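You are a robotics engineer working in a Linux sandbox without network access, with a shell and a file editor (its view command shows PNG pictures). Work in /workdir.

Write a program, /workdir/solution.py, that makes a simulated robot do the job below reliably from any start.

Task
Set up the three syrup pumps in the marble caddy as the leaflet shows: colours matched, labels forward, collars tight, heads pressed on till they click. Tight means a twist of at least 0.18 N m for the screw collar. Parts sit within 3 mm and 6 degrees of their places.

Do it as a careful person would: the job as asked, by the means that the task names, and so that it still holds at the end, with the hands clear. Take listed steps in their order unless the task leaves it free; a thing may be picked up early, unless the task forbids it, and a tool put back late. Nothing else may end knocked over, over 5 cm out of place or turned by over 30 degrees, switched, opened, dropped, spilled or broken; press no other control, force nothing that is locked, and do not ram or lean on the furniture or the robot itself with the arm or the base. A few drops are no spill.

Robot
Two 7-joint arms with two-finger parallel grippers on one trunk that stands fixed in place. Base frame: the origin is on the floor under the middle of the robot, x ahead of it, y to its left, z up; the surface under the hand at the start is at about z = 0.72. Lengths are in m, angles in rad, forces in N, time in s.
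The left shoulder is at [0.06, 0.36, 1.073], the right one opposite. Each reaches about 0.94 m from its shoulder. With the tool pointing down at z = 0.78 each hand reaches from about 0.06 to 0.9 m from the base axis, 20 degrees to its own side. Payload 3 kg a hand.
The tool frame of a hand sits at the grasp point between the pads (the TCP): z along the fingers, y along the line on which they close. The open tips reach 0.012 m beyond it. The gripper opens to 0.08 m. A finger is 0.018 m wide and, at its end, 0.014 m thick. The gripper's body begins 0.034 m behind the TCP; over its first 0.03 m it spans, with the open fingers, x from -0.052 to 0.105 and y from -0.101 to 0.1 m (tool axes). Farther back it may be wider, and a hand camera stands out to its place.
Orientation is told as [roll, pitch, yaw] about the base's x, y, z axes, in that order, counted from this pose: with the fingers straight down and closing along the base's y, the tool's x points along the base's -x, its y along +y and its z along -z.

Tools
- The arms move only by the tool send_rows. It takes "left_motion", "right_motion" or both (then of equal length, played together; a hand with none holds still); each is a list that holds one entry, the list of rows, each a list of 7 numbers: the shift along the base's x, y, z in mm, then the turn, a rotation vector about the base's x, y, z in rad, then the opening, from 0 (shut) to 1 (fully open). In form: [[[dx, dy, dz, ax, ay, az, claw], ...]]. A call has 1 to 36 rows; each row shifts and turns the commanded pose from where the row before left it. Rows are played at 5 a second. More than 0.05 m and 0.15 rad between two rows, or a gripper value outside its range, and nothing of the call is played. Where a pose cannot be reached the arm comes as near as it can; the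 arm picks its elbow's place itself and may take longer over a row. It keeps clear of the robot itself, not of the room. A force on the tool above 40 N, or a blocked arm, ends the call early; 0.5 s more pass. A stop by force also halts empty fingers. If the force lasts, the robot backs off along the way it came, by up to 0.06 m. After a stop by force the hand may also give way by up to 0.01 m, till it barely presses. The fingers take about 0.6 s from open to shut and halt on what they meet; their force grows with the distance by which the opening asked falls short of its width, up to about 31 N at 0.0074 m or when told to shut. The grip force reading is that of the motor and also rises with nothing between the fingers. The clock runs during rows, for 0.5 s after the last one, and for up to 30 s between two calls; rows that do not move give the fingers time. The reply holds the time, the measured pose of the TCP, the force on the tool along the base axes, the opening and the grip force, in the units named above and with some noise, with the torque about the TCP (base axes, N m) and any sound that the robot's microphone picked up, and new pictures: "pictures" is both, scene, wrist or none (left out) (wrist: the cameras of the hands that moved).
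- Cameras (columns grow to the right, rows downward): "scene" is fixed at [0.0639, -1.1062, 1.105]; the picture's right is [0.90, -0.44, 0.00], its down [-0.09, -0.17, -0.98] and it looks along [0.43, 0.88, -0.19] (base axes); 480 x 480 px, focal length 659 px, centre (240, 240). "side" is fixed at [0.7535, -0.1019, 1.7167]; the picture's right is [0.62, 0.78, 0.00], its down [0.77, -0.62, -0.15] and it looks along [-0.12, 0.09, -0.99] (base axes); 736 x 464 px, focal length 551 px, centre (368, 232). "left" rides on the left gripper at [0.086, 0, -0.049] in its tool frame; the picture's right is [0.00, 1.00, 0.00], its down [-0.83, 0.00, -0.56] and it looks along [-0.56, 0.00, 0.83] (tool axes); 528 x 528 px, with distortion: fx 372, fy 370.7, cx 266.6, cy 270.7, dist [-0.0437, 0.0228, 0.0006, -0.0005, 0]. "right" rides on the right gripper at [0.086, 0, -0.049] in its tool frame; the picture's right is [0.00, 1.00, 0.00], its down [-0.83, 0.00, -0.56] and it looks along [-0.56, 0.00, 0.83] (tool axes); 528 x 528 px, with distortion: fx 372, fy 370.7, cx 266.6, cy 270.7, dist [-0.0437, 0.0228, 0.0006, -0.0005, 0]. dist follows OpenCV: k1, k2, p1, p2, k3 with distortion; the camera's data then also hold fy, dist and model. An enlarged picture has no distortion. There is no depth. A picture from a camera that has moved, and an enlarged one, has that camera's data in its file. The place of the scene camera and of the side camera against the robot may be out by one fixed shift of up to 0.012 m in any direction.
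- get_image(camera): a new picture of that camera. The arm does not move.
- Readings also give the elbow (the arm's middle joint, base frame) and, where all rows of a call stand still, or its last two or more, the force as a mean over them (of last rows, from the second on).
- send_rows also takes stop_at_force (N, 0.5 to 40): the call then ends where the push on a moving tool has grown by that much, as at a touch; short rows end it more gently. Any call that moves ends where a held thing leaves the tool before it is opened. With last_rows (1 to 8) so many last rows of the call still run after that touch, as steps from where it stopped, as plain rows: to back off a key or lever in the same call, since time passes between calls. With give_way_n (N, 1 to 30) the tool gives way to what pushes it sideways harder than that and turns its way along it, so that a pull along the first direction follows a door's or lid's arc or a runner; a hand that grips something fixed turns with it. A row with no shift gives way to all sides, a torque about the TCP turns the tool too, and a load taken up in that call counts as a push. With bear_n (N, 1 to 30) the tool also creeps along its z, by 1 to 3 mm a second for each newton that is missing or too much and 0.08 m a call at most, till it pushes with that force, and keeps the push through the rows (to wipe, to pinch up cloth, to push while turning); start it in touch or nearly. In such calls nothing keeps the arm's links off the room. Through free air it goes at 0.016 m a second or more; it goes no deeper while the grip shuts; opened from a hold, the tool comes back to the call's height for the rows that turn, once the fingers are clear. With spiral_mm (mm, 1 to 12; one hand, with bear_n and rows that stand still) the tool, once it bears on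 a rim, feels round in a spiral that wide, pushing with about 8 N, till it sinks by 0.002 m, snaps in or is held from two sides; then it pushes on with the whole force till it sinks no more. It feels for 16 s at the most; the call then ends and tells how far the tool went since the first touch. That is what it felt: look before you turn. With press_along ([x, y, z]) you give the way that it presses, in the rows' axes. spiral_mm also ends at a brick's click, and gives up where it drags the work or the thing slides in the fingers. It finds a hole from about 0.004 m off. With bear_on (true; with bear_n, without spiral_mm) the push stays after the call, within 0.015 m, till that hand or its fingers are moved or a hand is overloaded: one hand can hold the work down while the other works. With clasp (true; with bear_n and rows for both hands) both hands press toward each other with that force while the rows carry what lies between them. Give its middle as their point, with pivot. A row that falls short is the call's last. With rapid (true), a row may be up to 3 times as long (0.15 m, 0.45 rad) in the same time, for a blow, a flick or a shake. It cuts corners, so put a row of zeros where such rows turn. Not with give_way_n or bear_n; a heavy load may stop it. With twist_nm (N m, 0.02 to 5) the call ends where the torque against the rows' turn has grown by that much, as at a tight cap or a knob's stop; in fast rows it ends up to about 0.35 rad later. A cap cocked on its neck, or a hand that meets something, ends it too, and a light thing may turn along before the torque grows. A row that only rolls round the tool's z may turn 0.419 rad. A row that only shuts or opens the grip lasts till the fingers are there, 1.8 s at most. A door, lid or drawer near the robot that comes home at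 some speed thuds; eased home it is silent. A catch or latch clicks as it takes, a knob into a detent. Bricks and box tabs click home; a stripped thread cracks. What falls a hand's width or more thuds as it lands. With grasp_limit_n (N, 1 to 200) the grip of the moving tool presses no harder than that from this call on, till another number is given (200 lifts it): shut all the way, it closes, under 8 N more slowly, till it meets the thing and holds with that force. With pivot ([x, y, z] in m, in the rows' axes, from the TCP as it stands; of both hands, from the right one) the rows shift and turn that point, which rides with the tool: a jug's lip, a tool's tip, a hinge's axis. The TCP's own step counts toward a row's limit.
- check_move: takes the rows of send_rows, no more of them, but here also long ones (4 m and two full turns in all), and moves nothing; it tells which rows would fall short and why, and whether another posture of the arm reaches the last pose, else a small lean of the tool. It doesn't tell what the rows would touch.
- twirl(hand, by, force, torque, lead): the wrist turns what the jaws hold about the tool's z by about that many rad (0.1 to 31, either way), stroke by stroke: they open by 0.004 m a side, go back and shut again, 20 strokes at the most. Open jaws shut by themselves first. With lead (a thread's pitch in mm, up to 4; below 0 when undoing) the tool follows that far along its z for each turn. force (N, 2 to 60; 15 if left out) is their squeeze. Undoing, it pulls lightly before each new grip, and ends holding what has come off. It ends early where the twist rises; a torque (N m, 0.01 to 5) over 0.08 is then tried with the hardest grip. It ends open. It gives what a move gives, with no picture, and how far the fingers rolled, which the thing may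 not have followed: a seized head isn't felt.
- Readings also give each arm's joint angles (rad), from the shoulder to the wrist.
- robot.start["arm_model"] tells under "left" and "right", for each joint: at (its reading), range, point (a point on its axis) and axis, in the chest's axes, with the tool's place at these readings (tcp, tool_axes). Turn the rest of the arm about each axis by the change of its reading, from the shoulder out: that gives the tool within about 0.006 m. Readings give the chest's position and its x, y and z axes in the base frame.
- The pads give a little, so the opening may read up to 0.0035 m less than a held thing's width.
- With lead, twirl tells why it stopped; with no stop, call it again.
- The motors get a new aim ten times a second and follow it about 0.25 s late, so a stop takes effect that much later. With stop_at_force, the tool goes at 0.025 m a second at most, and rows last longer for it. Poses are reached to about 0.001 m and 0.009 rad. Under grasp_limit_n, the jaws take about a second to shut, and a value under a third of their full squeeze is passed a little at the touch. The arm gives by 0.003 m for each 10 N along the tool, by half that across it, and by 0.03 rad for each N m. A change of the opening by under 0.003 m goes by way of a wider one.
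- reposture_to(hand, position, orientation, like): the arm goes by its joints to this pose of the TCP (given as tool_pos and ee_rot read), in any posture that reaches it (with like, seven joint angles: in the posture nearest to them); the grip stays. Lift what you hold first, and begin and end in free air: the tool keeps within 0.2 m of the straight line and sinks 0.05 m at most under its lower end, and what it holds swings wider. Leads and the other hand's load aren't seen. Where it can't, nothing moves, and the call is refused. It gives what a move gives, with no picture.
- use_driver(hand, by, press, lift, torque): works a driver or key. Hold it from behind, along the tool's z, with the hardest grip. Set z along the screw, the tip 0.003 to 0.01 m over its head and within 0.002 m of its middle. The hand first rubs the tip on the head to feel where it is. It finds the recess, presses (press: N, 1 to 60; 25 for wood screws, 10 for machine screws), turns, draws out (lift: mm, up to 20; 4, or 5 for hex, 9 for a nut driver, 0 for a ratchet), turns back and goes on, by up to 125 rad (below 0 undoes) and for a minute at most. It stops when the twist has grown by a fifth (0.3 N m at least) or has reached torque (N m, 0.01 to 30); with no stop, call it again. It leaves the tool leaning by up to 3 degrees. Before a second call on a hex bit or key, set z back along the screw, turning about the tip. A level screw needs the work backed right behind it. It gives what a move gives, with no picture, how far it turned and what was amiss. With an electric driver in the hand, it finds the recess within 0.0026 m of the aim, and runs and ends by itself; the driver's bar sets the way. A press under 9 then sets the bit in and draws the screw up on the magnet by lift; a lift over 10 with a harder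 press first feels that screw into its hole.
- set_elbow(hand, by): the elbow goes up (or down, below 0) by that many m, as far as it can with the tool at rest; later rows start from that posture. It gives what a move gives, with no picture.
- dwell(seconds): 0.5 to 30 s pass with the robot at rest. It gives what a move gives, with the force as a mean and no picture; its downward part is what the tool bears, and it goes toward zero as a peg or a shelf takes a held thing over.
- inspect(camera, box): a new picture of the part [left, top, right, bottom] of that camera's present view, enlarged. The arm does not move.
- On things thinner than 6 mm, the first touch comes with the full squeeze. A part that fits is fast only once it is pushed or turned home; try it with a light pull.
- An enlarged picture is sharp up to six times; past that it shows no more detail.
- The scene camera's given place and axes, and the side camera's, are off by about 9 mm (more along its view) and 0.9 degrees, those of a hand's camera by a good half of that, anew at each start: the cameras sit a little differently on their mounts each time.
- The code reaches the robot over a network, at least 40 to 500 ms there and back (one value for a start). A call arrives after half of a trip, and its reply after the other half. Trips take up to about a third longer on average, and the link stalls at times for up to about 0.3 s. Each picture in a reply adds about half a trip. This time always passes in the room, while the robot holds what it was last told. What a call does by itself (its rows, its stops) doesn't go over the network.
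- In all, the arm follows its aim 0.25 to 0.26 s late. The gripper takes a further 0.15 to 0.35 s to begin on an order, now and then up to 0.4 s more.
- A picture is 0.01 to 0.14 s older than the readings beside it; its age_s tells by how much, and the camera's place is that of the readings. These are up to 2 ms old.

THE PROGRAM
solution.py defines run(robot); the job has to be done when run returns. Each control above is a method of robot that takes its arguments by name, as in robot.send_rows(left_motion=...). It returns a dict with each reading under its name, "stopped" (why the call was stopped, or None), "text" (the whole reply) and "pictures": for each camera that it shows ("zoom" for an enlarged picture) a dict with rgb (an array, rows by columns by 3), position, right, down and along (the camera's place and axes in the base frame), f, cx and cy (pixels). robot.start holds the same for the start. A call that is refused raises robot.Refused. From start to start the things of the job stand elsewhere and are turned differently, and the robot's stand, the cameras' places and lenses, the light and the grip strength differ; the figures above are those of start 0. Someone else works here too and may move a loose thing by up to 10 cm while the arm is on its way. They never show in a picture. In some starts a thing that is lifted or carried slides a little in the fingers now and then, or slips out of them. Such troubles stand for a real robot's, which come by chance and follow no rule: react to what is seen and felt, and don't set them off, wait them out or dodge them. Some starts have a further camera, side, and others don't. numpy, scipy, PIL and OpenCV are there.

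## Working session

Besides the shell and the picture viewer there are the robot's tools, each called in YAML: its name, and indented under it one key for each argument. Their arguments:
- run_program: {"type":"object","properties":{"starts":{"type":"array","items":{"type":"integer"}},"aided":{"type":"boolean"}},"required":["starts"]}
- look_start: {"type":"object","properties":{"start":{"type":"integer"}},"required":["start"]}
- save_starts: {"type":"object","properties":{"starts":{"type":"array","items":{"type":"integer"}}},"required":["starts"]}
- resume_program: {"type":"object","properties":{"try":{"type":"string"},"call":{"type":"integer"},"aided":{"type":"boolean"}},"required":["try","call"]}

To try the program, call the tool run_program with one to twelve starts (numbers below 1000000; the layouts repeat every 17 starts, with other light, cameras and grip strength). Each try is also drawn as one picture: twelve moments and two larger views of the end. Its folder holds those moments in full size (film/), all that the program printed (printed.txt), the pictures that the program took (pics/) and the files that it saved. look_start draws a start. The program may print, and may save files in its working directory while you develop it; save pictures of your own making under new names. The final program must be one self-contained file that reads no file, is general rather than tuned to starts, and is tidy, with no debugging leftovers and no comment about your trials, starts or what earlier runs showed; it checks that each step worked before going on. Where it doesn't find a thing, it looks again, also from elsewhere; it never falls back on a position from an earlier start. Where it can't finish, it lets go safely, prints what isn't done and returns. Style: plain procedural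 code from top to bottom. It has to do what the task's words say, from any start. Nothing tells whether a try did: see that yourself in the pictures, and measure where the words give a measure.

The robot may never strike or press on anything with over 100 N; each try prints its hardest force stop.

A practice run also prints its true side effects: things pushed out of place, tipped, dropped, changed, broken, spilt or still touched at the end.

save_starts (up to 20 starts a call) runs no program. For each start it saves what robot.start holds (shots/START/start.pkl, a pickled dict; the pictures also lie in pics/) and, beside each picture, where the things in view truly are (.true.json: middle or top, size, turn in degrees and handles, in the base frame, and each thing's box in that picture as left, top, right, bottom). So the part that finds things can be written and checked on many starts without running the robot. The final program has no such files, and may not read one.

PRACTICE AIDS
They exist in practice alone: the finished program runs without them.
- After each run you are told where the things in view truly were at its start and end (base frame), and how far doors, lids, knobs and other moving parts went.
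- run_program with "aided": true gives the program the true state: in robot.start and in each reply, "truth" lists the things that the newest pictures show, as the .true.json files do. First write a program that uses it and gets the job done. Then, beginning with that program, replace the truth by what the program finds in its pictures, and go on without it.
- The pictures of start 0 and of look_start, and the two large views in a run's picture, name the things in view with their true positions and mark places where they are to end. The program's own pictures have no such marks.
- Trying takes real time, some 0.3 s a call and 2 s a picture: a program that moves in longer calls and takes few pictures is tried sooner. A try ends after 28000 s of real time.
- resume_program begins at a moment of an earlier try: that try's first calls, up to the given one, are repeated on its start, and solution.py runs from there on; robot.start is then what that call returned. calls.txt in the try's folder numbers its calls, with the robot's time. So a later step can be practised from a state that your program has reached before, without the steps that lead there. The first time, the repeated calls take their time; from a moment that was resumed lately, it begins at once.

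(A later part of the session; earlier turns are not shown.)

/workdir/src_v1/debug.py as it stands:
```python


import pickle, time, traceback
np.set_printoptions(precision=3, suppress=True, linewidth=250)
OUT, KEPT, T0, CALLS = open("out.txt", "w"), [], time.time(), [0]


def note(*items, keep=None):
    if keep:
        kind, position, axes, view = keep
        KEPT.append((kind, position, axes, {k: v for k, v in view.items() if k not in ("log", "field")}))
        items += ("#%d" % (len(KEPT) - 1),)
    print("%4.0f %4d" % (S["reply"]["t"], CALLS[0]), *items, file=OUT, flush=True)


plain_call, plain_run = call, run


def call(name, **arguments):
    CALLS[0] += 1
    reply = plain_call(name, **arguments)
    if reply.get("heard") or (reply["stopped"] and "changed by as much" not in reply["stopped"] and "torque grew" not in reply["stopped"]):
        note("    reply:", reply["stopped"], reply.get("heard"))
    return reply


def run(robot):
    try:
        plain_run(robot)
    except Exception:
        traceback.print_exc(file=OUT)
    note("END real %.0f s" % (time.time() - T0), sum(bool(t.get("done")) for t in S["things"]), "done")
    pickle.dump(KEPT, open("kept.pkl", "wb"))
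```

View /workdir/tmp/a.png

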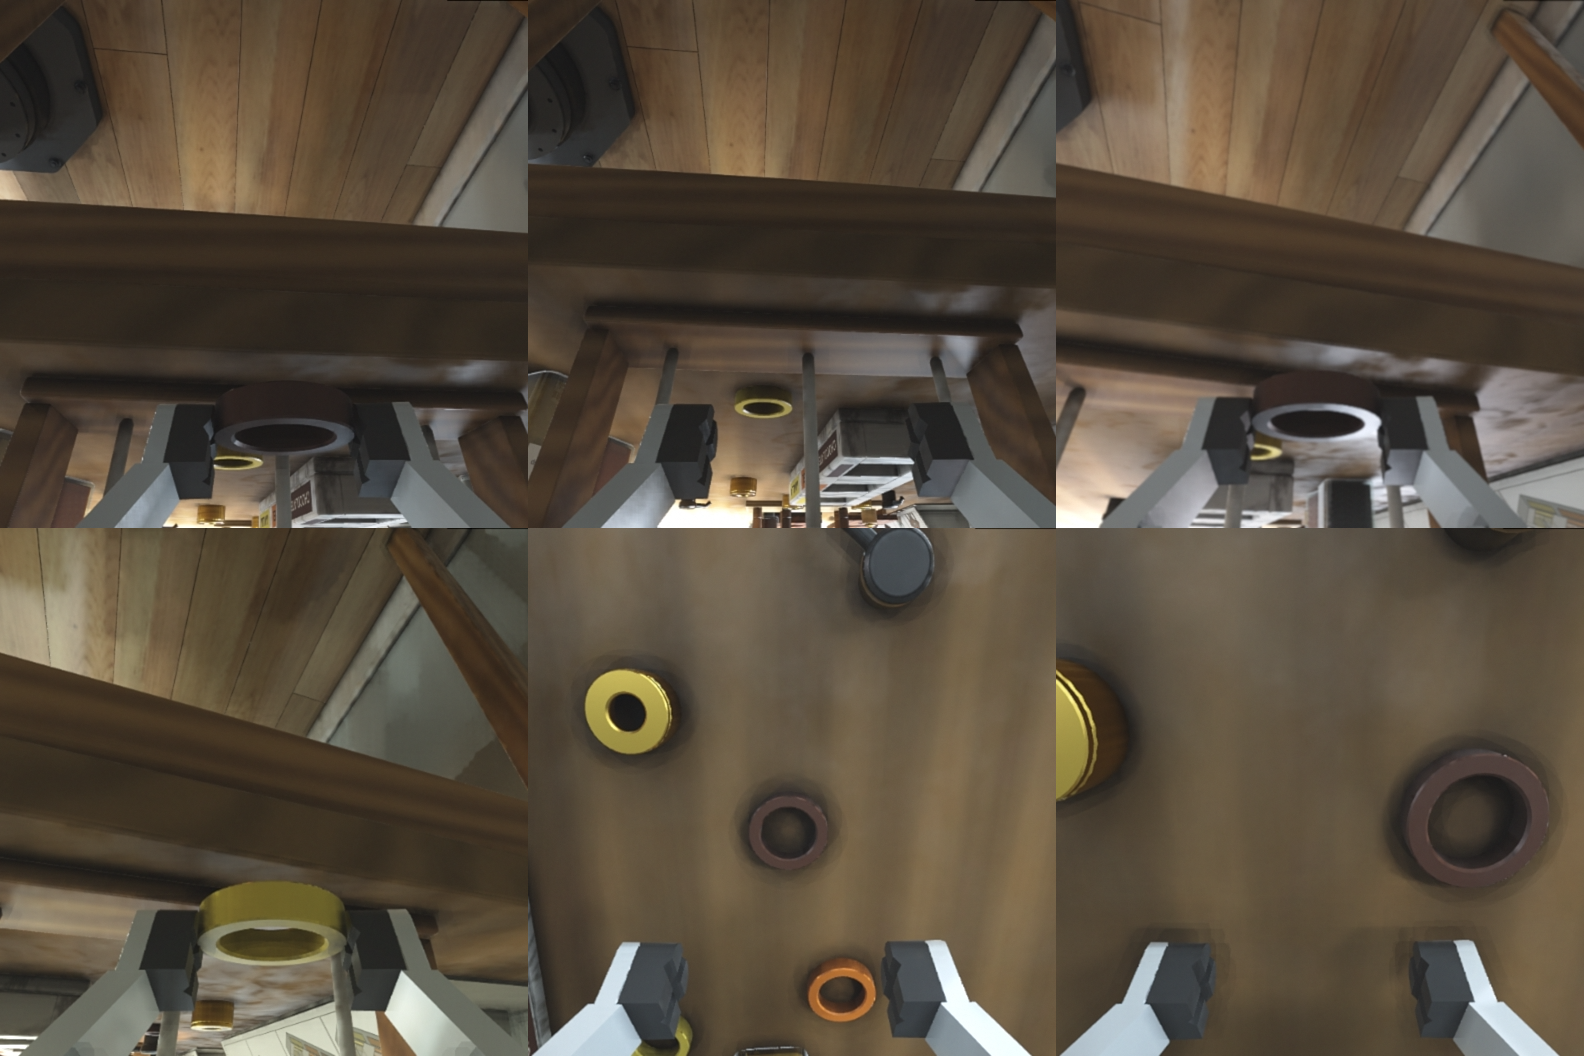

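View /workdir/runs/031_start14/film.png

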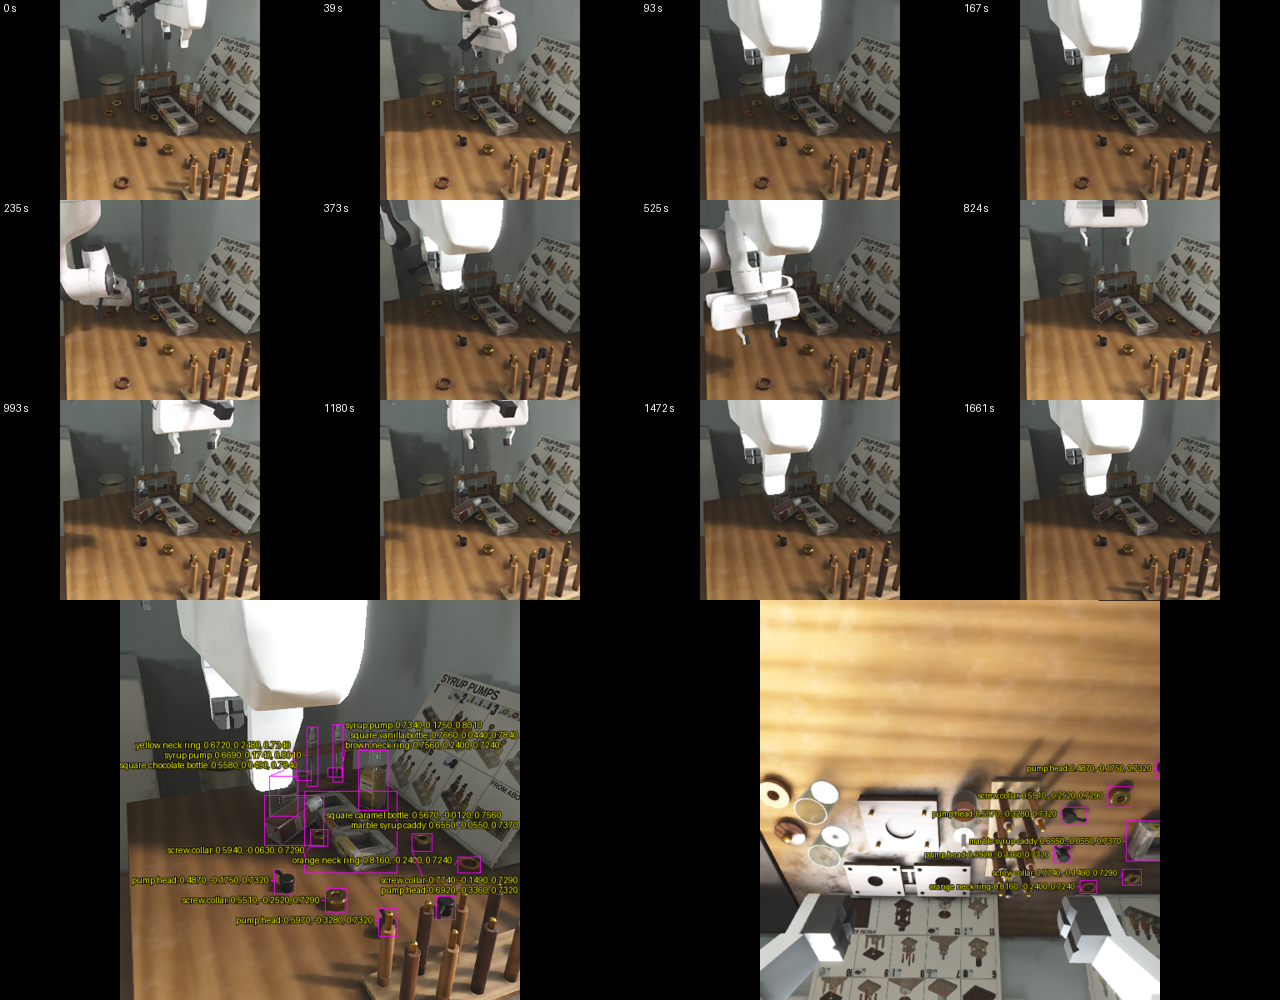

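```bash
cd /workdir && cat tmp/x1.py | head -70; grep -v "^   " runs/031_start12/out.txt | grep -n "STAGE\|TROUBLE\|reply\|transfer\|set down" | cut -c1-200 | head -50; df -h /workdir | tail -1; du -sh runs
```

```text
def drop_part(thing, rng):
    kind = thing["kind"]
    picks = pick_costs(thing, kind, others()) + (PITCHES[:, None] / 0.3) ** 2
    h, i, j = np.unravel_index(picks.argmin(), picks.shape)
    if picks.min() > 6:
        return
    plan = {"hand": HANDS[h], "pitch": PITCHES[i], "grip": kind, "pick_yaw": YAWS[j]}
    if not (take(thing, plan) or take(thing, plan)):
        return
    hand = HANDS[h]
    spot = free_spots(dict(thing, kind="ring", p=np.array([0.5, 0, 0.72])))[0][0]
    height = rng.uniform(0.09, 0.22)
    way = spin(rng.uniform(0, 6.28))[:, 0]
    speed = rng.choice([0.0, 0.012, 0.025])
    position, angles = holding(hand, spot + UP * height - way * speed * 5, bearing(hand, spot))
    travel(hand, position, angles)
    width = S["reply"][hand + "_gripper_width"]
    S["claw"][hand] = (width + 0.006) / 0.08
    reply = call("send_rows", **{hand + "_motion": [[[*(way * speed * 1000).tolist(), 0, 0, 0, 0.0 if n < 1 else S["claw"][hand]] for n in range(7)]]}, pictures="none")
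    note("DROP", name(thing), spot, height, speed, reply["stopped"], reply.get("heard"))
    call("dwell", seconds=2.0)
    S["held"] = None
    thing.update(p=spot, R=np.eye(3), kind="bottle" if kind == "pump" else "head")


def do_job():
    take_stock()
    rng = np.random.default_rng(int(S["reply"]["t"] * 100))
    for thing in loose("collar", "head", "ring") + loose("pump"):
        try:
            drop_part(thing, rng)
        except Trouble as trouble:
            note("TROUBLE", trouble)
            recover()
    views = survey()
    pickle.dump(([{k: v for k, v in view.items() if k not in ("log", "field")} for view in views], {k: v for k, v in S.items() if k not in ("robot", "reply")}), open("views.pkl", "wb"))
18: 187   50 STAGE rim 0.3
19: 187   50 transfer the chocolate ring [ 0.476 -0.018  0.72 ] {'cost': 4.44, 'hand': 'right', 'pitch': 0.3, 'grip': 'rim', 'pick_yaw': 1.57, 'place_yaw': 1.57, 'spot': [0.48, -0.02, 0.72]}
23: 212   55 TROUBLE the chocolate ring isn't where it was
38: 360  101 transfer a collar [ 0.744 -0.034  0.72 ] {'cost': 1.89, 'hand': 'right', 'pitch': -0.1, 'grip': 'collar', 'pick_yaw': 0.35, 'place_yaw': 0.7, 'spot': [0.49, 0.01, 0.72]}
48: 457  123   set down [-0.295 -0.241  0.2  ]
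50: 462  125 transfer the vanilla bottle [0.488 0.15  0.72 ] {'cost': 0.0, 'hand': 'right', 'pitch': -0.1, 'grip': 'bottle', 'pick_yaw': 1.57, 'place_yaw': None, 'pocket': 2}
67: 528  157 transfer the chocolate bottle [0.766 0.105 0.72 ] {'cost': 0.27, 'hand': 'left', 'pitch': -0.1, 'grip': 'bottle', 'pick_yaw': 5.06, 'place_yaw': None, 'pocket': 0}
73: 568  171     reply: stopped in row 1 (left hand): the held thing left the tool; the commanded pose is now the measured one None
74: 568  171 TROUBLE stopped in row 1 (left hand): the held thing left the tool; the commanded pose is now the measured one
90: 726  221 transfer the chocolate bottle [0.763 0.103 0.72 ] {'cost': -0.13, 'hand': 'left', 'pitch': -0.1, 'grip': 'bottle', 'pick_yaw': 5.67, 'place_yaw': None, 'pocket': 0}
109: 816  253 transfer the caramel bottle [0.796 0.205 0.72 ] {'cost': -0.14, 'hand': 'left', 'pitch': -0.1, 'grip': 'bottle', 'pick_yaw': 5.5, 'place_yaw': None, 'pocket': 1}
126: 889  292 transfer the caramel ring [0.448 0.08  0.72 ] {'cost': -0.4, 'hand': 'left', 'pitch': 0.0, 'grip': 'ring', 'pick_yaw': 4.89, 'place_yaw': 4.97, 'pocket': 1}
143: 953  323 transfer the chocolate ring [ 0.431 -0.051  0.72 ] {'cost': -0.38, 'hand': 'left', 'pitch': 0.0, 'grip': 'ring', 'pick_yaw': 4.1, 'place_yaw': 5.15, 'pocket': 0}
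159:1027  363 transfer the vanilla ring [0.556 0.116 0.72 ] {'cost': 2.0, 'hand': 'left', 'pitch': 0.2, 'grip': 'ring', 'pick_yaw': 3.67, 'place_yaw': 4.1, 'pocket': 2}
/dev/vda        252G  9.6G   72G  12% /
7.6G	runs
```

```bash
cd /workdir && ls && ls src tmp | head -100 && wc -l src/*
```

```text
build.py
mkexp.py
pics
runs
shots
solution.py
src
src_v1
src_v2
src_v3
start0
tmp
src:
a_motion.py
b_vision.py
c_models.py
d_plan.py
debug.py
e_stock.py
f_job.py

tmp:
a.png
b.png
base.py
base1.txt
base2.txt
cal.py
cal2.py
cal3.py
e1.py
ed.py
fingers.pkl
g1.py
g2.py
geo.py
hard0.pkl
hard1.pkl
heads.pkl
k.py
lib.py
m.py
m_left_0.png
m_left_1.png
m_right_0.png
m_right_1.png
m_scene_0.png
m_scene_1.png
m_side_0.png
m_side_1.png
mont.py
o1.txt
o2.txt
r.py
rand0.pkl
rand1.pkl
rep.py
rows.npy
show.py
stat.py
survey0.py
survey1.py
t1.py
t10.py
t11.py
t12.py
t13.py
t14.py
t15.py
t16.py
t17.py
t18.py
t19.py
t2.py
t20.py
t21.py
t22.py
t23.py
t24.py
t25.py
t26.py
t27.py
t28.py
t29.py
t3.py
t30.py
t31.py
t32.py
t33.py
t34.py
t35.py
t36.py
t37.py
t38.py
t39.py
t4.py
t40.py
t41.py
t42.py
t43.py
t44.py
t45.py
t46.py
t47.py
t48.py
t5.py
t6.py
t7.py
t8.py
t9.py
top.txt
truth.py
  130 src/a_motion.py
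  162 src/b_vision.py
  240 src/c_models.py
  419 src/d_plan.py
   68 src/debug.py
  228 src/e_stock.py
  379 src/f_job.py
 1626 total
```

```bash
cd /workdir && cat build.py && cat src/a_motion* && cat src/b_vision*
```

```text
import base64, glob, pickle, sys
text = "".join(open(f).read() for f in sorted(glob.glob('/workdir/src/[a-z]_*.py')))
if 'final' in sys.argv:
    text = "".join(line for line in text.splitlines(True) if not line.strip().startswith('note('))
else:
    text += open('/workdir/src/debug.py').read()
    if 'resume' in sys.argv:
        snaps = pickle.load(open('/workdir/runs/%s/snaps.pkl' % sys.argv[2], 'rb'))
        text = text.replace('RESUME = None', 'RESUME = %r' % base64.b64encode(snaps[int(sys.argv[3])]).decode())
if 'exp' in sys.argv:
    text += open(sys.argv[-1]).read()
open('/workdir/solution.py', 'w').write(text)
print(len(text.splitlines()), 'lines')
import itertools
import math

import cv2
import numpy as np
from scipy import fft
from scipy.optimize import least_squares
from scipy.spatial.transform import Rotation

HANDS = ("right", "left")
SIDE = {"right": -1, "left": 1}
UP = np.array([0.0, 0.0, 1.0])
TOOL_DOWN = np.diag([-1.0, 1.0, -1.0])
STILL = [[0] * 6]
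UPPER_ARM, FOREARM, WRIST_LENGTH = 0.3266, 0.3928, 0.207
CAMERA_PLACE, CAMERA_AXIS = np.array([0.086, 0.0, -0.049]), np.array([-0.56, 0.0, 0.83])
PARK = (0.36, 0.55, 1.12)
# x, y (toward the hand's own side), z, pitch, yaw (as for the right hand)
STATIONS = [(0.46, 0.29, 1.08, 0.40, 0.0), (0.46, 0.08, 1.08, 0.40, 0.0), (0.62, 0.06, 1.08, 0.20, 0.0),
            (0.67, 0.29, 1.08, 0.25, 0.0), (0.62, 0.16, 1.05, 0.15, -1.3), (0.60, 0.10, 0.99, -0.15, 0.4),
            (0.56, 0.26, 1.07, 0.20, 1.6), (0.72, 0.27, 1.07, 0.30, 1.6), (0.76, 0.08, 1.07, 0.45, 3.3),
            (0.79, 0.28, 1.07, 0.45, 3.1)]
STATION_SHIFTS = [(0, 0, 0), (-0.02, 0.02, -0.1), (-0.05, -0.03, -0.3), (0.01, 0.06, 0.1)]

S = {}


class Trouble(Exception):
    """Something is not as it should be."""


def call(name, **arguments):
    S["reply"] = getattr(S["robot"], name)(**arguments)
    return S["reply"]


def wrap(angle):
    return (angle + np.pi) % (2 * np.pi) - np.pi


def matrix(angles):
    return Rotation.from_euler("xyz", angles).as_matrix()


def shoulder(hand):
    return np.array([0.06, 0.36 * SIDE[hand], 1.073])


def bearing(hand, position):
    away = np.asarray(position) - shoulder(hand)
    return np.arctan2(away[..., 1], away[..., 0])


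def unwind(hand, position, yaw):
    middle = bearing(hand, position) - SIDE[hand] * np.pi / 4
    return middle + wrap(yaw - middle)


def tool(hand):
    position = np.array(S["reply"][hand + "_tool_pos"], float)
    angles = np.array(S["reply"][hand + "_ee_rot"], float)
    joints = S["reply"][hand + "_joint angles"]
    guess = bearing(hand, position) + SIDE[hand] * (joints[6] + joints[4] * math.cos(joints[5]))
    angles[2] = guess + wrap(angles[2] - guess)
    return position, angles


def send(hand, rows, **options):
    rows = [[float(value) for value in row] + [S["claw"][hand]] for row in rows]
    pictures = options.pop("pictures", "none")
    while True:
        reply = call("send_rows", **{hand + "_motion": [rows[:36]]}, **options,
                     pictures=pictures if len(rows) <= 36 else "none")
        rows = rows[36:]
        if reply["stopped"] or not rows:
            return reply


def route(start, start_angles, position, angles):
    """A smooth way between two poses on which the wrist goes straight, so that it stays within reach."""
    count = math.ceil(1.5 * max(np.linalg.norm(position - start) / 0.035, np.linalg.norm(angles - start_angles) / 0.13, 0.6))
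    share = np.linspace(0, 1, count + 1)[:, None]
    share = share * share * (3 - 2 * share)
    turns = Rotation.from_euler("xyz", start_angles + share * (angles - start_angles))
    lean = turns.apply(UP * WRIST_LENGTH) * [1, 1, 0]
    return start + lean[0] + share * (position + lean[-1] - start - lean[0]) - lean, turns


def move(hand, position, angles, rest=2, **options):
    points, turns = route(*tool(hand), np.array(position, float), np.array(angles, float))
    rows = np.c_[np.diff(points, axis=0) * 1000, (turns[1:] * turns[:-1].inv()).as_rotvec()]
    reply = send(hand, list(rows) + STILL * rest, **options)
    if reply["stopped"]:
        raise Trouble(reply["stopped"])
    return reply


def rise(hand, by, **options):
    position, angles = tool(hand)
    return move(hand, position + UP * by, angles, **options)


def settle(hand, position, angles, within=0.0005):
    for _ in range(4):
        now, now_angles = tool(hand)
        if np.linalg.norm((now - position) * [1, 1, 0.5]) < within and abs(now_angles - angles).max() < 0.008:
            break
        move(hand, position, angles)


def set_jaws(hand, opening, **options):
    S["claw"][hand] = min(opening / 0.08, 1.0)
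    return send(hand, STILL * 3, **options)[hand + "_gripper_width"]


def lower(hand, position, angles, force, step):
    """Goes down to a pose step by step, holding the line; tells whether it met something on the way."""
    free = S["reply"][hand + "_force"][2]
    for _ in range(60):
        now, now_angles = tool(hand)
        drop = min(now[2] - position[2], step)
        if drop < 0.0004:
            break
        shift = np.r_[0.7 * (position - now)[:2], -drop] * 1000
        turn = 0.5 * Rotation.from_matrix(matrix(angles) @ matrix(now_angles).T).as_rotvec()
        count = math.ceil(drop / 0.003)
        reply = send(hand, [np.r_[shift, turn] / count] * count, stop_at_force=force)
        if reply["stopped"] or reply[hand + "_force"][2] - free > force + 1:
            return True
    return False


def edge_field(image):
    """Edge direction as (cos 2a, sin 2a), scaled by the edge's strength against its surroundings."""
    gx, gy = cv2.Scharr(image, cv2.CV_32F, 1, 0) / 32, cv2.Scharr(image, cv2.CV_32F, 0, 1) / 32
    mean = np.full((1, 3), 1 / 3, np.float32)
    xx, yy, xy = (cv2.transform(product, mean) for product in (gx * gx, gy * gy, gx * gy))
    scale = np.sqrt((xx + yy + 1e-7) * (cv2.GaussianBlur(xx + yy, (0, 0), 3) + 0.015 ** 2))
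    return np.dstack([(xx - yy) / scale, 2 * xy / scale])


def project(view, points):
    local = (points - view["p"]) @ view["R"]
    depth = np.maximum(local[..., 2], 1e-3)
    x, y = np.clip(local[..., 0] / depth, -3, 3), np.clip(local[..., 1] / depth, -3, 3)
    k1, k2, p1, p2, k3 = view["D"].tolist()
    r2 = x * x + y * y
    gain = 1 + r2 * (k1 + r2 * (k2 + r2 * k3))
    (fx, _, cx), (_, fy, cy), _ = view["K"].tolist()
    return np.stack([fx * (x * gain + 2 * p1 * x * y + p2 * (r2 + 2 * x * x)) + cx,
                     fy * (y * gain + p1 * (r2 + 2 * y * y) + 2 * p2 * x * y) + cy], -1)


def sample(image, pixels):
    return cv2.remap(image, np.asarray(pixels, np.float32), None, cv2.INTER_LINEAR)


def place_camera(view):
    fix = S["mount"][view["hand"]]
    view["R"] = view["R0"] @ Rotation.from_rotvec(fix[3:]).as_matrix()
    view["p"] = view["p0"] + view["R0"] @ fix[:3]


def mask_fingers(view, margin):
    mask = np.zeros(view["rgb"].shape[:2], np.uint8)
    mask[3:-3, 3:-3] = 1
    position, axes = view["tool"]
    for side in (-1, 1):
        corners = [[x * (half + margin), side * (view["width"] / 2 + y), z]
                   for z, half, thick in ((0.012 + margin, 0.009, 0.015), (-0.008, 0.0105, 0.02), (-0.034, 0.0115, 0.03))
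                   for x in (-1, 1) for y in (-margin, thick + margin)]
        outline = project(view, position + np.array(corners) @ axes.T)
        cv2.fillConvexPoly(mask, cv2.convexHull(outline.astype(np.int32)), 0)
    view["mask"] = mask


def make_view(hand, reply):
    picture = reply["pictures"][hand]
    axes = np.column_stack([picture["right"], picture["down"], picture["along"]])
    point, tool_axes = np.array(reply[hand + "_tool_pos"], float), matrix(reply[hand + "_ee_rot"]) @ TOOL_DOWN
    view = {"hand": hand, "rgb": picture["rgb"], "D": np.array(picture.get("dist", np.zeros(5)), float),
            "K": np.array([[picture["f"], 0, picture["cx"]], [0, picture.get("fy", picture["f"]), picture["cy"]], [0, 0, 1]]),
            "R0": Rotation.from_matrix(axes).as_matrix(), "p0": point + tool_axes @ CAMERA_PLACE,
            "tool": (point, tool_axes), "width": reply[hand + "_gripper_width"]}
    view["log"] = cv2.GaussianBlur(np.log(view["rgb"].astype(np.float32) + 10), (0, 0), 0.7)
    view["field"] = edge_field(view["log"])
    place_camera(view)
    mask_fingers(view, 0.001)
    return view


def look(hand):
    return make_view(hand, send(hand, STILL * 2, pictures="wrist"))


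def levelled_grey(view, blur, gain):
    grey = view["log"].mean(2)
    return np.clip(128 + gain * (grey - cv2.GaussianBlur(grey, (0, 0), blur)), 0, 255).astype(np.uint8)


def ray_gaps(views, first, second, rays_first, rays_second):
    axes, places = np.array([view["R"] for view in views]), np.array([view["p"] for view in views])
    a, b = np.einsum("nij,nj->ni", axes[first], rays_first), np.einsum("nij,nj->ni", axes[second], rays_second)
    base, normal = places[second] - places[first], np.cross(a, b)
    size = (normal * normal).sum(1) + 1e-12
    along_a, along_b = (np.cross(base, b) * normal).sum(1) / size, (np.cross(base, a) * normal).sum(1) / size
    gap = (base * normal).sum(1) / np.sqrt(size) / np.hypot(along_a, along_b) * views[0]["K"][0, 0]
    in_range = (np.minimum(along_a, along_b) > 0.1) & (np.maximum(along_a, along_b) < 1.5)
    return gap, in_range, places[first] + a * along_a[:, None]


def calibrate(views):
    """Finds how the two hand cameras really sit, so that rays to the same spots meet, and the table's height."""
    features, matches = [], []
    finder = cv2.SIFT_create(1500, contrastThreshold=0.015, enable_precise_upscale=True)
    for view in views:
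        mask_fingers(view, 0.012)
        keys, looks = finder.detectAndCompute(levelled_grey(view, 25, 120), view["mask"])
        small = np.array([key.size < 12 for key in keys])
        flat = cv2.undistortPoints(np.array([key.pt for key in keys])[small, None], view["K"], view["D"])[:, 0]
        rays = np.c_[flat, np.ones(len(flat))]
        features.append((rays / np.linalg.norm(rays, axis=1)[:, None], np.sqrt(looks / looks.sum(1)[:, None])[small]))
    for i, (rays, looks) in enumerate(features):
        for j, (other_rays, other_looks) in enumerate(features[:i]):
            if np.linalg.norm(views[i]["p"] - views[j]["p"]) > 0.05:
                likeness = looks @ other_looks.T
                best, top = likeness.argmax(1), np.partition(likeness, -2, axis=1)[:, -2:]
                good = (1 - top[:, 1] < 0.64 * (1 - top[:, 0])) & (likeness.argmax(0)[best] == np.arange(len(best)))
                matches.append(np.c_[np.tile([i, j], (good.sum(), 1)), rays[good], other_rays[best[good]]])
    matches = np.vstack(matches)

    def gaps(fix, chosen):
        S["mount"] = {"right": fix[:6], "left": fix[6:]}
        for view in views:
            place_camera(view)
        return ray_gaps(views, chosen[:, 0].astype(int), chosen[:, 1].astype(int), chosen[:, 2:5], chosen[:, 5:])

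    fix, usual = np.zeros(12), np.tile([0.02] * 3 + [0.04] * 3, 2)
    for gate, softness in ((15, 3), (4, 1), (1.5, 0.3)):
        gap, in_range, _ = gaps(fix, matches)
        kept = matches[in_range & (abs(gap) < gate)]
        fix = least_squares(lambda trial: np.r_[gaps(trial, kept)[0], trial / usual], fix,
                            loss="cauchy", f_scale=softness, x_scale=0.01).x
    gap, _, points = gaps(fix, kept)
    if len(kept) < 300 or np.median(abs(gap)) > 0.5:
        raise Trouble("the hand cameras' pictures don't agree")
    heights = np.arange(S["table"] - 0.06, S["table"] + 0.06, 0.0005)
    areas = [len(np.unique(np.rint(points[abs(points[:, 2] - z) < 0.001, :2] / 0.03), axis=0)) for z in heights]
    S["table"] = heights[np.convolve(areas, [1, 2, 3, 2, 1], "same").argmax()]
    for view in views:
        mask_fingers(view, 0.001)


def depth_map(first, second):
    """Depths from two neighbouring views, for an ideal camera at the first one's place."""
    right = second["p"] - first["p"]
    base = np.linalg.norm(right)
    down = np.cross(first["R"][:, 2], right / base)
    down /= np.linalg.norm(down)
    axes = np.column_stack([right / base, down, np.cross(right / base, down)])
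    rays = np.dstack(np.meshgrid(np.arange(-264, 264) / 372, np.arange(-264, 264) / 372) + (np.ones((528, 528)),)) @ axes.T
    images, masks = [], []
    for view in (first, second):
        pixels = project(view, view["p"] + rays)
        masks.append(cv2.erode(sample(view["mask"], pixels), np.ones((15, 15), np.uint8)))
        images.append(np.pad(sample(levelled_grey(view, 12, 200), pixels), ((0, 0), (96, 0)), constant_values=128))
    matcher = cv2.StereoSGBM_create(0, 96, 5, 200, 1600, 1, 31, 12, 60, 1, cv2.STEREO_SGBM_MODE_SGBM_3WAY)
    shift = matcher.compute(*images)[:, 96:] / 16
    partner = np.dstack(np.meshgrid(np.arange(528.0), np.arange(528.0)))
    partner[..., 0] -= shift
    detail = cv2.blur(abs(cv2.Sobel(images[0][:, 96:], cv2.CV_32F, 1, 0)), (3, 3))
    good = (shift > 8) & (masks[0] > 0) & (sample(masks[1], partner) > 0) & (detail > 12)
    return first["p"], axes, rays, np.where(good, 372 * base / np.maximum(shift, 1), np.nan)


def raised_points(views, table):
    """Points above the table that several pairs of views agree on."""
    maps, found = [depth_map(*pair) for pair in zip(views[::2], views[1::2])], []
    for origin, _, rays, depth in maps:
        points = (origin + rays * depth[..., None])[::2, ::2].reshape(-1, 3)
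        points = points[(points[:, 2] > table + 0.012) & (points[:, 2] < table + 0.33) & (points[:, 0] > 0.2)]
        agree, through = np.zeros(len(points)), np.zeros(len(points))
        for other_origin, axes, _, other_depth in maps:
            local = (points - other_origin) @ axes
            pixels = np.clip(np.rint(local[:, :2] / np.maximum(local[:, 2:], 0.01) * 372 + 264), 0, 527).astype(int)
            beyond = other_depth[pixels[:, 1], pixels[:, 0]] - local[:, 2]
            agree += abs(beyond) < 0.006
            through += beyond > 0.02
        found.append(points[(agree >= 2) & (agree > through)])
    found = np.vstack(found)
    cells, counts = np.unique(np.rint(found / 0.006), axis=0, return_counts=True)
    return cells[counts >= 3] * 0.006
```

```bash
cd /workdir && cat src/c_models.py && cat src/debug.py
```

```text
# A model is a table of edge points in mm, about the middle of the thing's foot, with its front toward -y:
# point, direction, the normals of the two faces that meet there, and the radius if it is a rod's outline.
def circle(z, radius, seen="always"):
    angle = np.linspace(0, 2 * np.pi, int(16 + 2 * radius), endpoint=False)
    out = np.c_[np.cos(angle), np.sin(angle), 0 * angle]
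    normal = out * {"always": 0, "outside": 1, "inside": -1}[seen]
    return np.c_[out * radius + UP * z, np.cross(UP, out), normal, normal, 0 * angle]


def line(start, end, faces=((0, 0, 0), (0, 0, 0)), radius=0.0, spacing=3.5):
    start, end = np.array(start, float), np.array(end, float)
    length = np.linalg.norm(end - start)
    count = max(2, round(length / spacing))
    share = (np.arange(count)[:, None] + 0.5) / count
    return np.c_[start + share * (end - start), np.tile(np.r_[(end - start) / length, faces[0], faces[1], radius], (count, 1))]


def rod(start, end, radius, faces=((0, 0, 0), (0, 0, 0)), spacing=2):
    return np.vstack([line(start, end, faces, side * radius, spacing) for side in (-1, 1)])


def frame(x, y, z, half_x, half_y, seen="always", corner=0):
    edges = []
    for nx, ny in ((1, 0), (0, 1), (-1, 0), (0, -1)):
        middle = np.array([x + nx * half_x, y + ny * half_y, z])
        half = np.array([-ny * (half_x - corner), nx * (half_y - corner), 0])
        normal = np.array([nx, ny, 0]) * (seen == "outside")
        edges.append(line(middle - half, middle + half, (normal, normal)))
    return np.vstack(edges)


def rounded_box(half, low, high, radius):
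    edges, inner = [], half - radius
    for nx, ny in ((1, 0), (0, 1), (-1, 0), (0, -1)):
        face, turned = np.array([nx, ny, 0]), np.array([-ny, nx, 0])
        one, other = inner * (face + turned), inner * (face - turned)
        edges.append(rod(one + UP * (low + radius), one + UP * (high - radius), radius, (face, turned), 3.5))
        for z, lid in ((low + radius, -UP), (high - radius, UP)):
            edges.append(rod(one + UP * z, other + UP * z, radius, (face, lid), 3.5))
    return np.vstack(edges)


def laid_down(model):
    """A pump's model as it lies on its tip and its flange, with the tube toward -y."""
    turned = np.column_stack([model[:, i:i + 3] @ LYING.T for i in (0, 3, 6, 9)] + [model[:, 12]])
    turned[:, :3] += LYING_TIP
    return turned


POCKETS = (-85, 0, 85)
FALLEN = "fallen pump"
LYING, LYING_TIP = matrix([-1.485, 0, 0]), np.array([0, -130, 2.6])
MODELS = {
    "caddy": np.vstack([frame(0, 0, 34, 130, 42), frame(0, 0, 0, 130, 42, "outside")]
                       + [frame(x, 0, 34, 24.1, 24.1) for x in POCKETS] + [frame(x, -33, 34, 24.7, 4.5) for x in POCKETS]),
    "bottle": np.vstack([circle(128, 12.4), circle(100, 12.6), rod((0, 0, 102), (0, 0, 126), 12.7),
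                         frame(0, 0, 84, 20.75, 20.75, corner=3), rounded_box(23, 0, 100, 5)]),
    "ring": np.vstack([circle(9, 18.7), circle(9, 14.2), circle(0.3, 19, "outside"), circle(0.1, 14, "inside")]),
    "pump": np.vstack([circle(146, 4), circle(132, 7), circle(114, 12.25), rod((0, 0, 133), (0, 0, 146), 4),
                       rod((0, 0, 116), (0, 0, 132), 7), circle(112, 12.25, "outside")]),
    "collar": np.vstack([circle(19, 17), circle(18.9, 7.6), circle(1, 16.9, "outside"), rod((0, 0, 2), (0, 0, 16), 17.5)]),
    "head": np.vstack([circle(24, 11), circle(22.3, 12.9), circle(0, 10.5, "outside"), rod((0, -14, 19.4), (0, -32, 19.4), 2.9)]),
    FALLEN: laid_down(np.vstack([rod((0, 0, 2), (0, 0, 66), 2.6, spacing=3), rod((0, 0, 82), (0, 0, 108), 7.5), circle(113, 12.25, "outside"),
                                 rod((0, 0, 117), (0, 0, 131), 7), rod((0, 0, 134), (0, 0, 145), 4), circle(132, 6.6, "outside"),
                                 circle(146, 3.6, "outside")])),
}
MOUTH = np.vstack([circle(128, 12.2), circle(128, 10.2), rod((0, 0, 112), (0, 0, 126), 12.7)])
NEAR_PUMP = np.vstack([circle(146, 3.4), circle(132, 6.4), circle(114, 11.65), circle(132, 4, "outside"), circle(114, 7, "outside"),
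                       rod((0, 0, 133), (0, 0, 145), 4), rod((0, 0, 116), (0, 0, 131), 7)])
LIFTED_PUMP = np.vstack([circle(114, 11.8, "outside"), rod((0, 0, 116), (0, 0, 131), 7), rod((0, 0, 82), (0, 0, 104), 7.5, spacing=3),
                         circle(79.6, 7.6, "outside"), rod((0, 0, 2), (0, 0, 66), 2.6, spacing=4), circle(0.6, 2.5, "outside")])
# The room that each thing takes: outlines at their heights, solid from there down to the height given.
SOLIDS = {
    "caddy": [(frame(0, 0, 34, 131, 43), 0)],
    "bottle": [(frame(0, 0, 100, 23, 23), 0), (circle(128, 12.7), 100)],
    "ring": [(circle(9, 19), 0)],
    "pump": [(circle(112, 3), 0), (circle(114, 12.3), 100), (circle(132, 7.5), 78), (circle(146, 4), 132)],
    "collar": [(circle(19, 17.5), 0)],
    "head": [(circle(24, 13), 0), (frame(0, -24, 23, 3, 15), 13)],
    FALLEN: [(frame(0, -95, 12, 3, 35), 0), (frame(0, -22, 21, 7.5, 38), 0), (frame(0, -17, 25, 12.3, 2), 0)],
}


def model_of(thing, views):
    """The model that suits: only the mouth of a bottle in the caddy, and a pump with its chamfers from near by."""
    if thing["kind"] == "bottle" and thing["pocket"] is not None:
        return MOUTH
    return NEAR_PUMP if thing["kind"] == "pump" and len(views) < 4 else MODELS[thing["kind"]]


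def solids(thing):
    return [thing["p"] + np.vstack([top[:, :3], top[:, :3] * [1, 1, 0] + UP * low]) @ thing["R"].T / 1000
            for top, low in SOLIDS[thing["kind"]]]


def heading(axes):
    return math.atan2(axes[1, 0] - axes[0, 1], axes[0, 0] + axes[1, 1])


def spin(yaw):
    return matrix([0, 0, yaw])


def edge_pixels(model, position, axes, view):
    """The model's edge points that a view can show: in space, in the picture, and their normals in the picture."""
    points, along = position + model[:, :3] @ axes.T / 1000, model[:, 3:6] @ axes.T
    sight = view["p"] - points
    sight /= np.linalg.norm(sight, axis=1)[:, None]
    across = np.cross(along, sight)
    length = np.linalg.norm(across, axis=1)
    outward = across / (length[:, None] + 1e-9) * np.sign(model[:, 12:])
    points = points + outward * abs(model[:, 12:]) / 1000
    one, other = model[:, 6:9] @ axes.T, model[:, 9:12] @ axes.T
    facing = np.where(model[:, 12] == 0, np.maximum((one * sight).sum(1), (other * sight).sum(1)) > 0.15,
                      np.minimum((one * outward).sum(1), (other * outward).sum(1)) > -0.05)
    pixels = project(view, points)
    shown = (facing | ~model[:, 6:12].any(1)) & (length > 0.3) & (sample(view["mask"], pixels[None])[0] > 0)
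    points, pixels = points[shown], pixels[shown]
    step = project(view, points + along[shown] * 1e-4) - pixels
    return points, pixels, np.c_[-step[:, 1], step[:, 0]] / np.linalg.norm(step, axis=1)[:, None]


def edge_profiles(view, pixels, normals, offsets):
    field = sample(view["field"], pixels[:, None] + normals[:, None] * offsets[:, None])
    return (field[..., 0] * (normals[:, :1] ** 2 - normals[:, 1:] ** 2) + field[..., 1] * 2 * normals[:, :1] * normals[:, 1:])


def match(model, position, axes, views):
    """How well the model's edges lie on edges of the views: near 0 for chance, about 1 for a clear thing."""
    total, count = 0.0, 0
    for view in views:
        _, pixels, normals = edge_pixels(model, position, axes, view)
        if len(pixels):
            total += edge_profiles(view, pixels, normals, np.array([-0.7, 0, 0.7])).max(1).sum()
            count += len(pixels)
    return total / (count + 0.1 * len(model))


def fit(model, position, axes, views, spread, centre=None, basis=np.eye(3)):
    """Shifts and turns the model onto the views' edges; spread: how far off it may be along and about the basis."""
    spread, rounds = np.array(spread, float), 4
    random, offsets = np.random.default_rng(0), np.arange(-40, 40.1, 0.5)
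    pivot = np.zeros(3) if centre is None else axes.T @ (centre - position)
    moved = np.zeros(6)
    for stage in range(rounds):
        centre, slopes, profiles = position + axes @ pivot, [], []
        for view in views:
            points, pixels, normals = edge_pixels(model, position, axes, view)
            if len(points):
                pull = np.column_stack([((project(view, points + e * 1e-5) - pixels) * normals).sum(1) / 1e-5 for e in np.eye(3)])
                slopes.append(np.c_[pull @ basis, np.cross(points - centre, pull) @ basis] * spread)
                profiles.append(edge_profiles(view, pixels, normals, offsets))
        if not slopes:
            break
        slopes, profiles = np.vstack(slopes).astype(np.float32), np.vstack(profiles).astype(np.float32)
        starts = np.arange(len(slopes)) * len(offsets) + len(offsets) // 2
        mean, shape = np.zeros(6), np.eye(6) * 0.4 ** stage
        for _ in range(7):
            trials = mean + random.standard_normal((60 + 25 * np.count_nonzero(spread) ** 2, 6)) @ shape
            blur = np.clip(0.5 * np.median(np.linalg.norm(slopes @ shape.T, axis=1)), 0.8, 6)
            smooth = cv2.GaussianBlur(profiles, (0, 1), blur).ravel()
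            shifts = np.clip(np.rint(2 * (trials.astype(np.float32) @ slopes.T)), -80, 80).astype(np.int32)
            scores = smooth[starts + shifts].mean(1) - 0.004 * ((trials + moved) ** 2 * (spread > 0)).sum(1)
            best = trials[np.argsort(scores)[-len(trials) // 10:]]
            shape = np.linalg.cholesky(0.8 * np.cov(best.T) + 0.2 * shape.T @ shape).T
            mean = best.mean(0)
        moved += mean
        axes = Rotation.from_rotvec(basis @ (mean * spread)[3:]).as_matrix() @ axes
        position = centre + basis @ (mean * spread)[:3] - axes @ pivot
    return position, axes, match(model, position, axes, views)


def plane_field(views, z, xs, ys):
    """The edges that all views agree on at one height, as seen from above."""
    grid = np.stack(np.meshgrid(xs[::4], ys[::4]) + (np.full((len(ys) // 4, len(xs) // 4), z),), -1)
    grid[..., :2] += 1.5 * (xs[1] - xs[0])
    total, count = 0, 0
    for view in views:
        pixels = cv2.resize(project(view, grid).astype(np.float32), (len(xs), len(ys)))
        shown = cv2.erode(sample(view["mask"], pixels), np.ones((5, 5), np.uint8))
        total = total + edge_field(sample(view["log"], pixels)) * shown[..., None]
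        count = count + shown.astype(np.float32)
    return total / (count[..., None] + 0.1 * len(views))


def candidates(kind, views, z, box, number):
    """The likeliest places and turns of an upright thing with its foot at height z within the box."""
    model, step = MODELS[kind], 0.002 if kind in ("caddy", FALLEN) else 0.001
    level = model[(abs(model[:, 5]) < 0.1) & ~model[:, 6:12].any(1)].copy()
    level[:, 2] = np.where(level[:, 5] == 0, level[:, 2], 3 * np.rint(level[:, 2] / 3))
    level[:, :3] += np.cross(level[:, 3:6], UP) * level[:, 12:]
    half = int(np.linalg.norm(level[:, :2], axis=1).max() / 1000 / step) + 3
    xs, ys = (low + step * (np.arange(int((high - low) / step + 2 * half) // 4 * 4) - half) for low, high in (box[:2], box[2:]))
    size = (fft.next_fast_len(len(ys)), fft.next_fast_len(len(xs)))
    spectra = {height: fft.fft2(cv2.GaussianBlur(plane_field(views, z + height / 1000, xs, ys), (0, 0), 0.9)
                                .view(np.complex64)[..., 0], size) for height in set(level[:, 2])}
    yaws = np.radians(np.arange(*{"caddy": (0, 360, 2), FALLEN: (0, 360, 2), "bottle": (0, 90, 6), "head": (0, 360, 8)}.get(kind, (1,))))
    best, best_yaw = np.full((len(ys), len(xs)), -9.0), np.zeros((len(ys), len(xs)))
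    for yaw in yaws:
        product = 0
        for height, spectrum in spectra.items():
            edges, kernel = level[level[:, 2] == height], np.zeros(size, np.complex64)
            columns, rows = np.rint((edges[:, :3] @ spin(yaw).T)[:, :2] / 1000 / step).astype(int).T
            np.add.at(kernel, (-rows, -columns), -np.exp(-2j * (np.arctan2(edges[:, 4], edges[:, 3]) + yaw)) / len(level))
            product = product + spectrum * fft.fft2(kernel)
        score = fft.ifft2(product).real[:len(ys), :len(xs)]
        best_yaw[score > best] = yaw
        best = np.maximum(best, score)
    best, found = np.ascontiguousarray(best[half:-half, half:-half]), []
    for _ in range(number):
        row, column = np.unravel_index(best.argmax(), best.shape)
        found.append((np.array([xs[column + half], ys[row + half], z]), spin(best_yaw[row + half, column + half]), best.max()))
        cv2.circle(best, (int(column), int(row)), 12, -9, -1)
    return found


def tints(points, normal, position, axes, views):
    """The log colour of a patch of the thing in each view, or nan where the view doesn't show it."""
    points, result = position + np.asarray(points) @ axes.T / 1000, np.full((len(views), 3), np.nan)
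    for row, view in zip(result, views):
        pixels, sight = project(view, points)[None], view["p"] - points.mean(0)
        if sample(view["mask"], pixels).all() and sight @ axes @ normal > 0.25 * np.linalg.norm(sight):
            row[:] = np.median(sample(view["log"], pixels)[0], 0)
    return result


def patch(xs, ys, zs):
    return np.stack(np.meshgrid(xs, ys, zs), -1).reshape(-1, 3)


def masked(view, things):
    """The view without the parts of it that these things cover."""
    mask = view["mask"].copy()
    for thing in things:
        for points in solids(thing):
            if ((points - view["p"]) @ view["R"][:, 2]).min() > 0.01:
                cv2.fillConvexPoly(mask, cv2.convexHull(project(view, points).astype(np.int32)), 0)
    return dict(view, mask=mask)


import base64, pickle, time, traceback, zlib
np.set_printoptions(precision=3, suppress=True, linewidth=250)
LIMIT = 7000
RESUME = None
OUT, KEPT, T0, CALLS, SNAPS = open("out.txt", "w"), [], time.time(), [0], {}


def note(*items, keep=None):
    if keep:
        kind, position, axes, view = keep
        KEPT.append((kind, position, axes, {k: v for k, v in view.items() if k not in ("log", "field")}))
        items += ("#%d" % (len(KEPT) - 1),)
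    print("%4.0f %4d" % (S["reply"]["t"], CALLS[0]), *items, file=OUT, flush=True)


def snapshot():
    SNAPS[CALLS[0]] = zlib.compress(pickle.dumps({k: v for k, v in S.items() if k not in ("robot", "reply")}))


plain_call, plain_run, plain_transfer, plain_tighten, plain_stock, plain_recover = call, run, transfer, tighten, take_stock, put_back


def call(name, **arguments):
    CALLS[0] += 1
    if time.time() - T0 > LIMIT:
        raise SystemError("out of practice time")
    reply = plain_call(name, **arguments)
    if reply.get("heard") or (reply["stopped"] and "changed by as much" not in reply["stopped"] and "torque grew" not in reply["stopped"]):
        note("    reply:", reply["stopped"], reply.get("heard"))
    return reply


def transfer(*a):
    snapshot()
    plain_transfer(*a)


def tighten(*a):
    snapshot()
    plain_tighten(*a)


def take_stock():
    if RESUME and CALLS[0] == 0:
        S.update(pickle.loads(zlib.decompress(base64.b64decode(RESUME))))
    else:
        snapshot()
        plain_stock()


def put_back():
    snapshot()
    if S["hand"]:
        view = look(S["hand"])
        note("  scene", view["width"], tool(S["hand"]), keep=("caddy", np.zeros(3), np.eye(3), view))
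    plain_recover()


def run(robot):
    try:
        plain_run(robot)
    except Exception:
        traceback.print_exc(file=OUT)
    note("END real %.0f s cpu %.0f" % (time.time() - T0, time.process_time()), sum(bool(is_done(k, p)) for k in STEPS for p in range(3)), "done")
    pickle.dump(KEPT, open("kept.pkl", "wb"))
    pickle.dump(SNAPS, open("snaps.pkl", "wb"))
```

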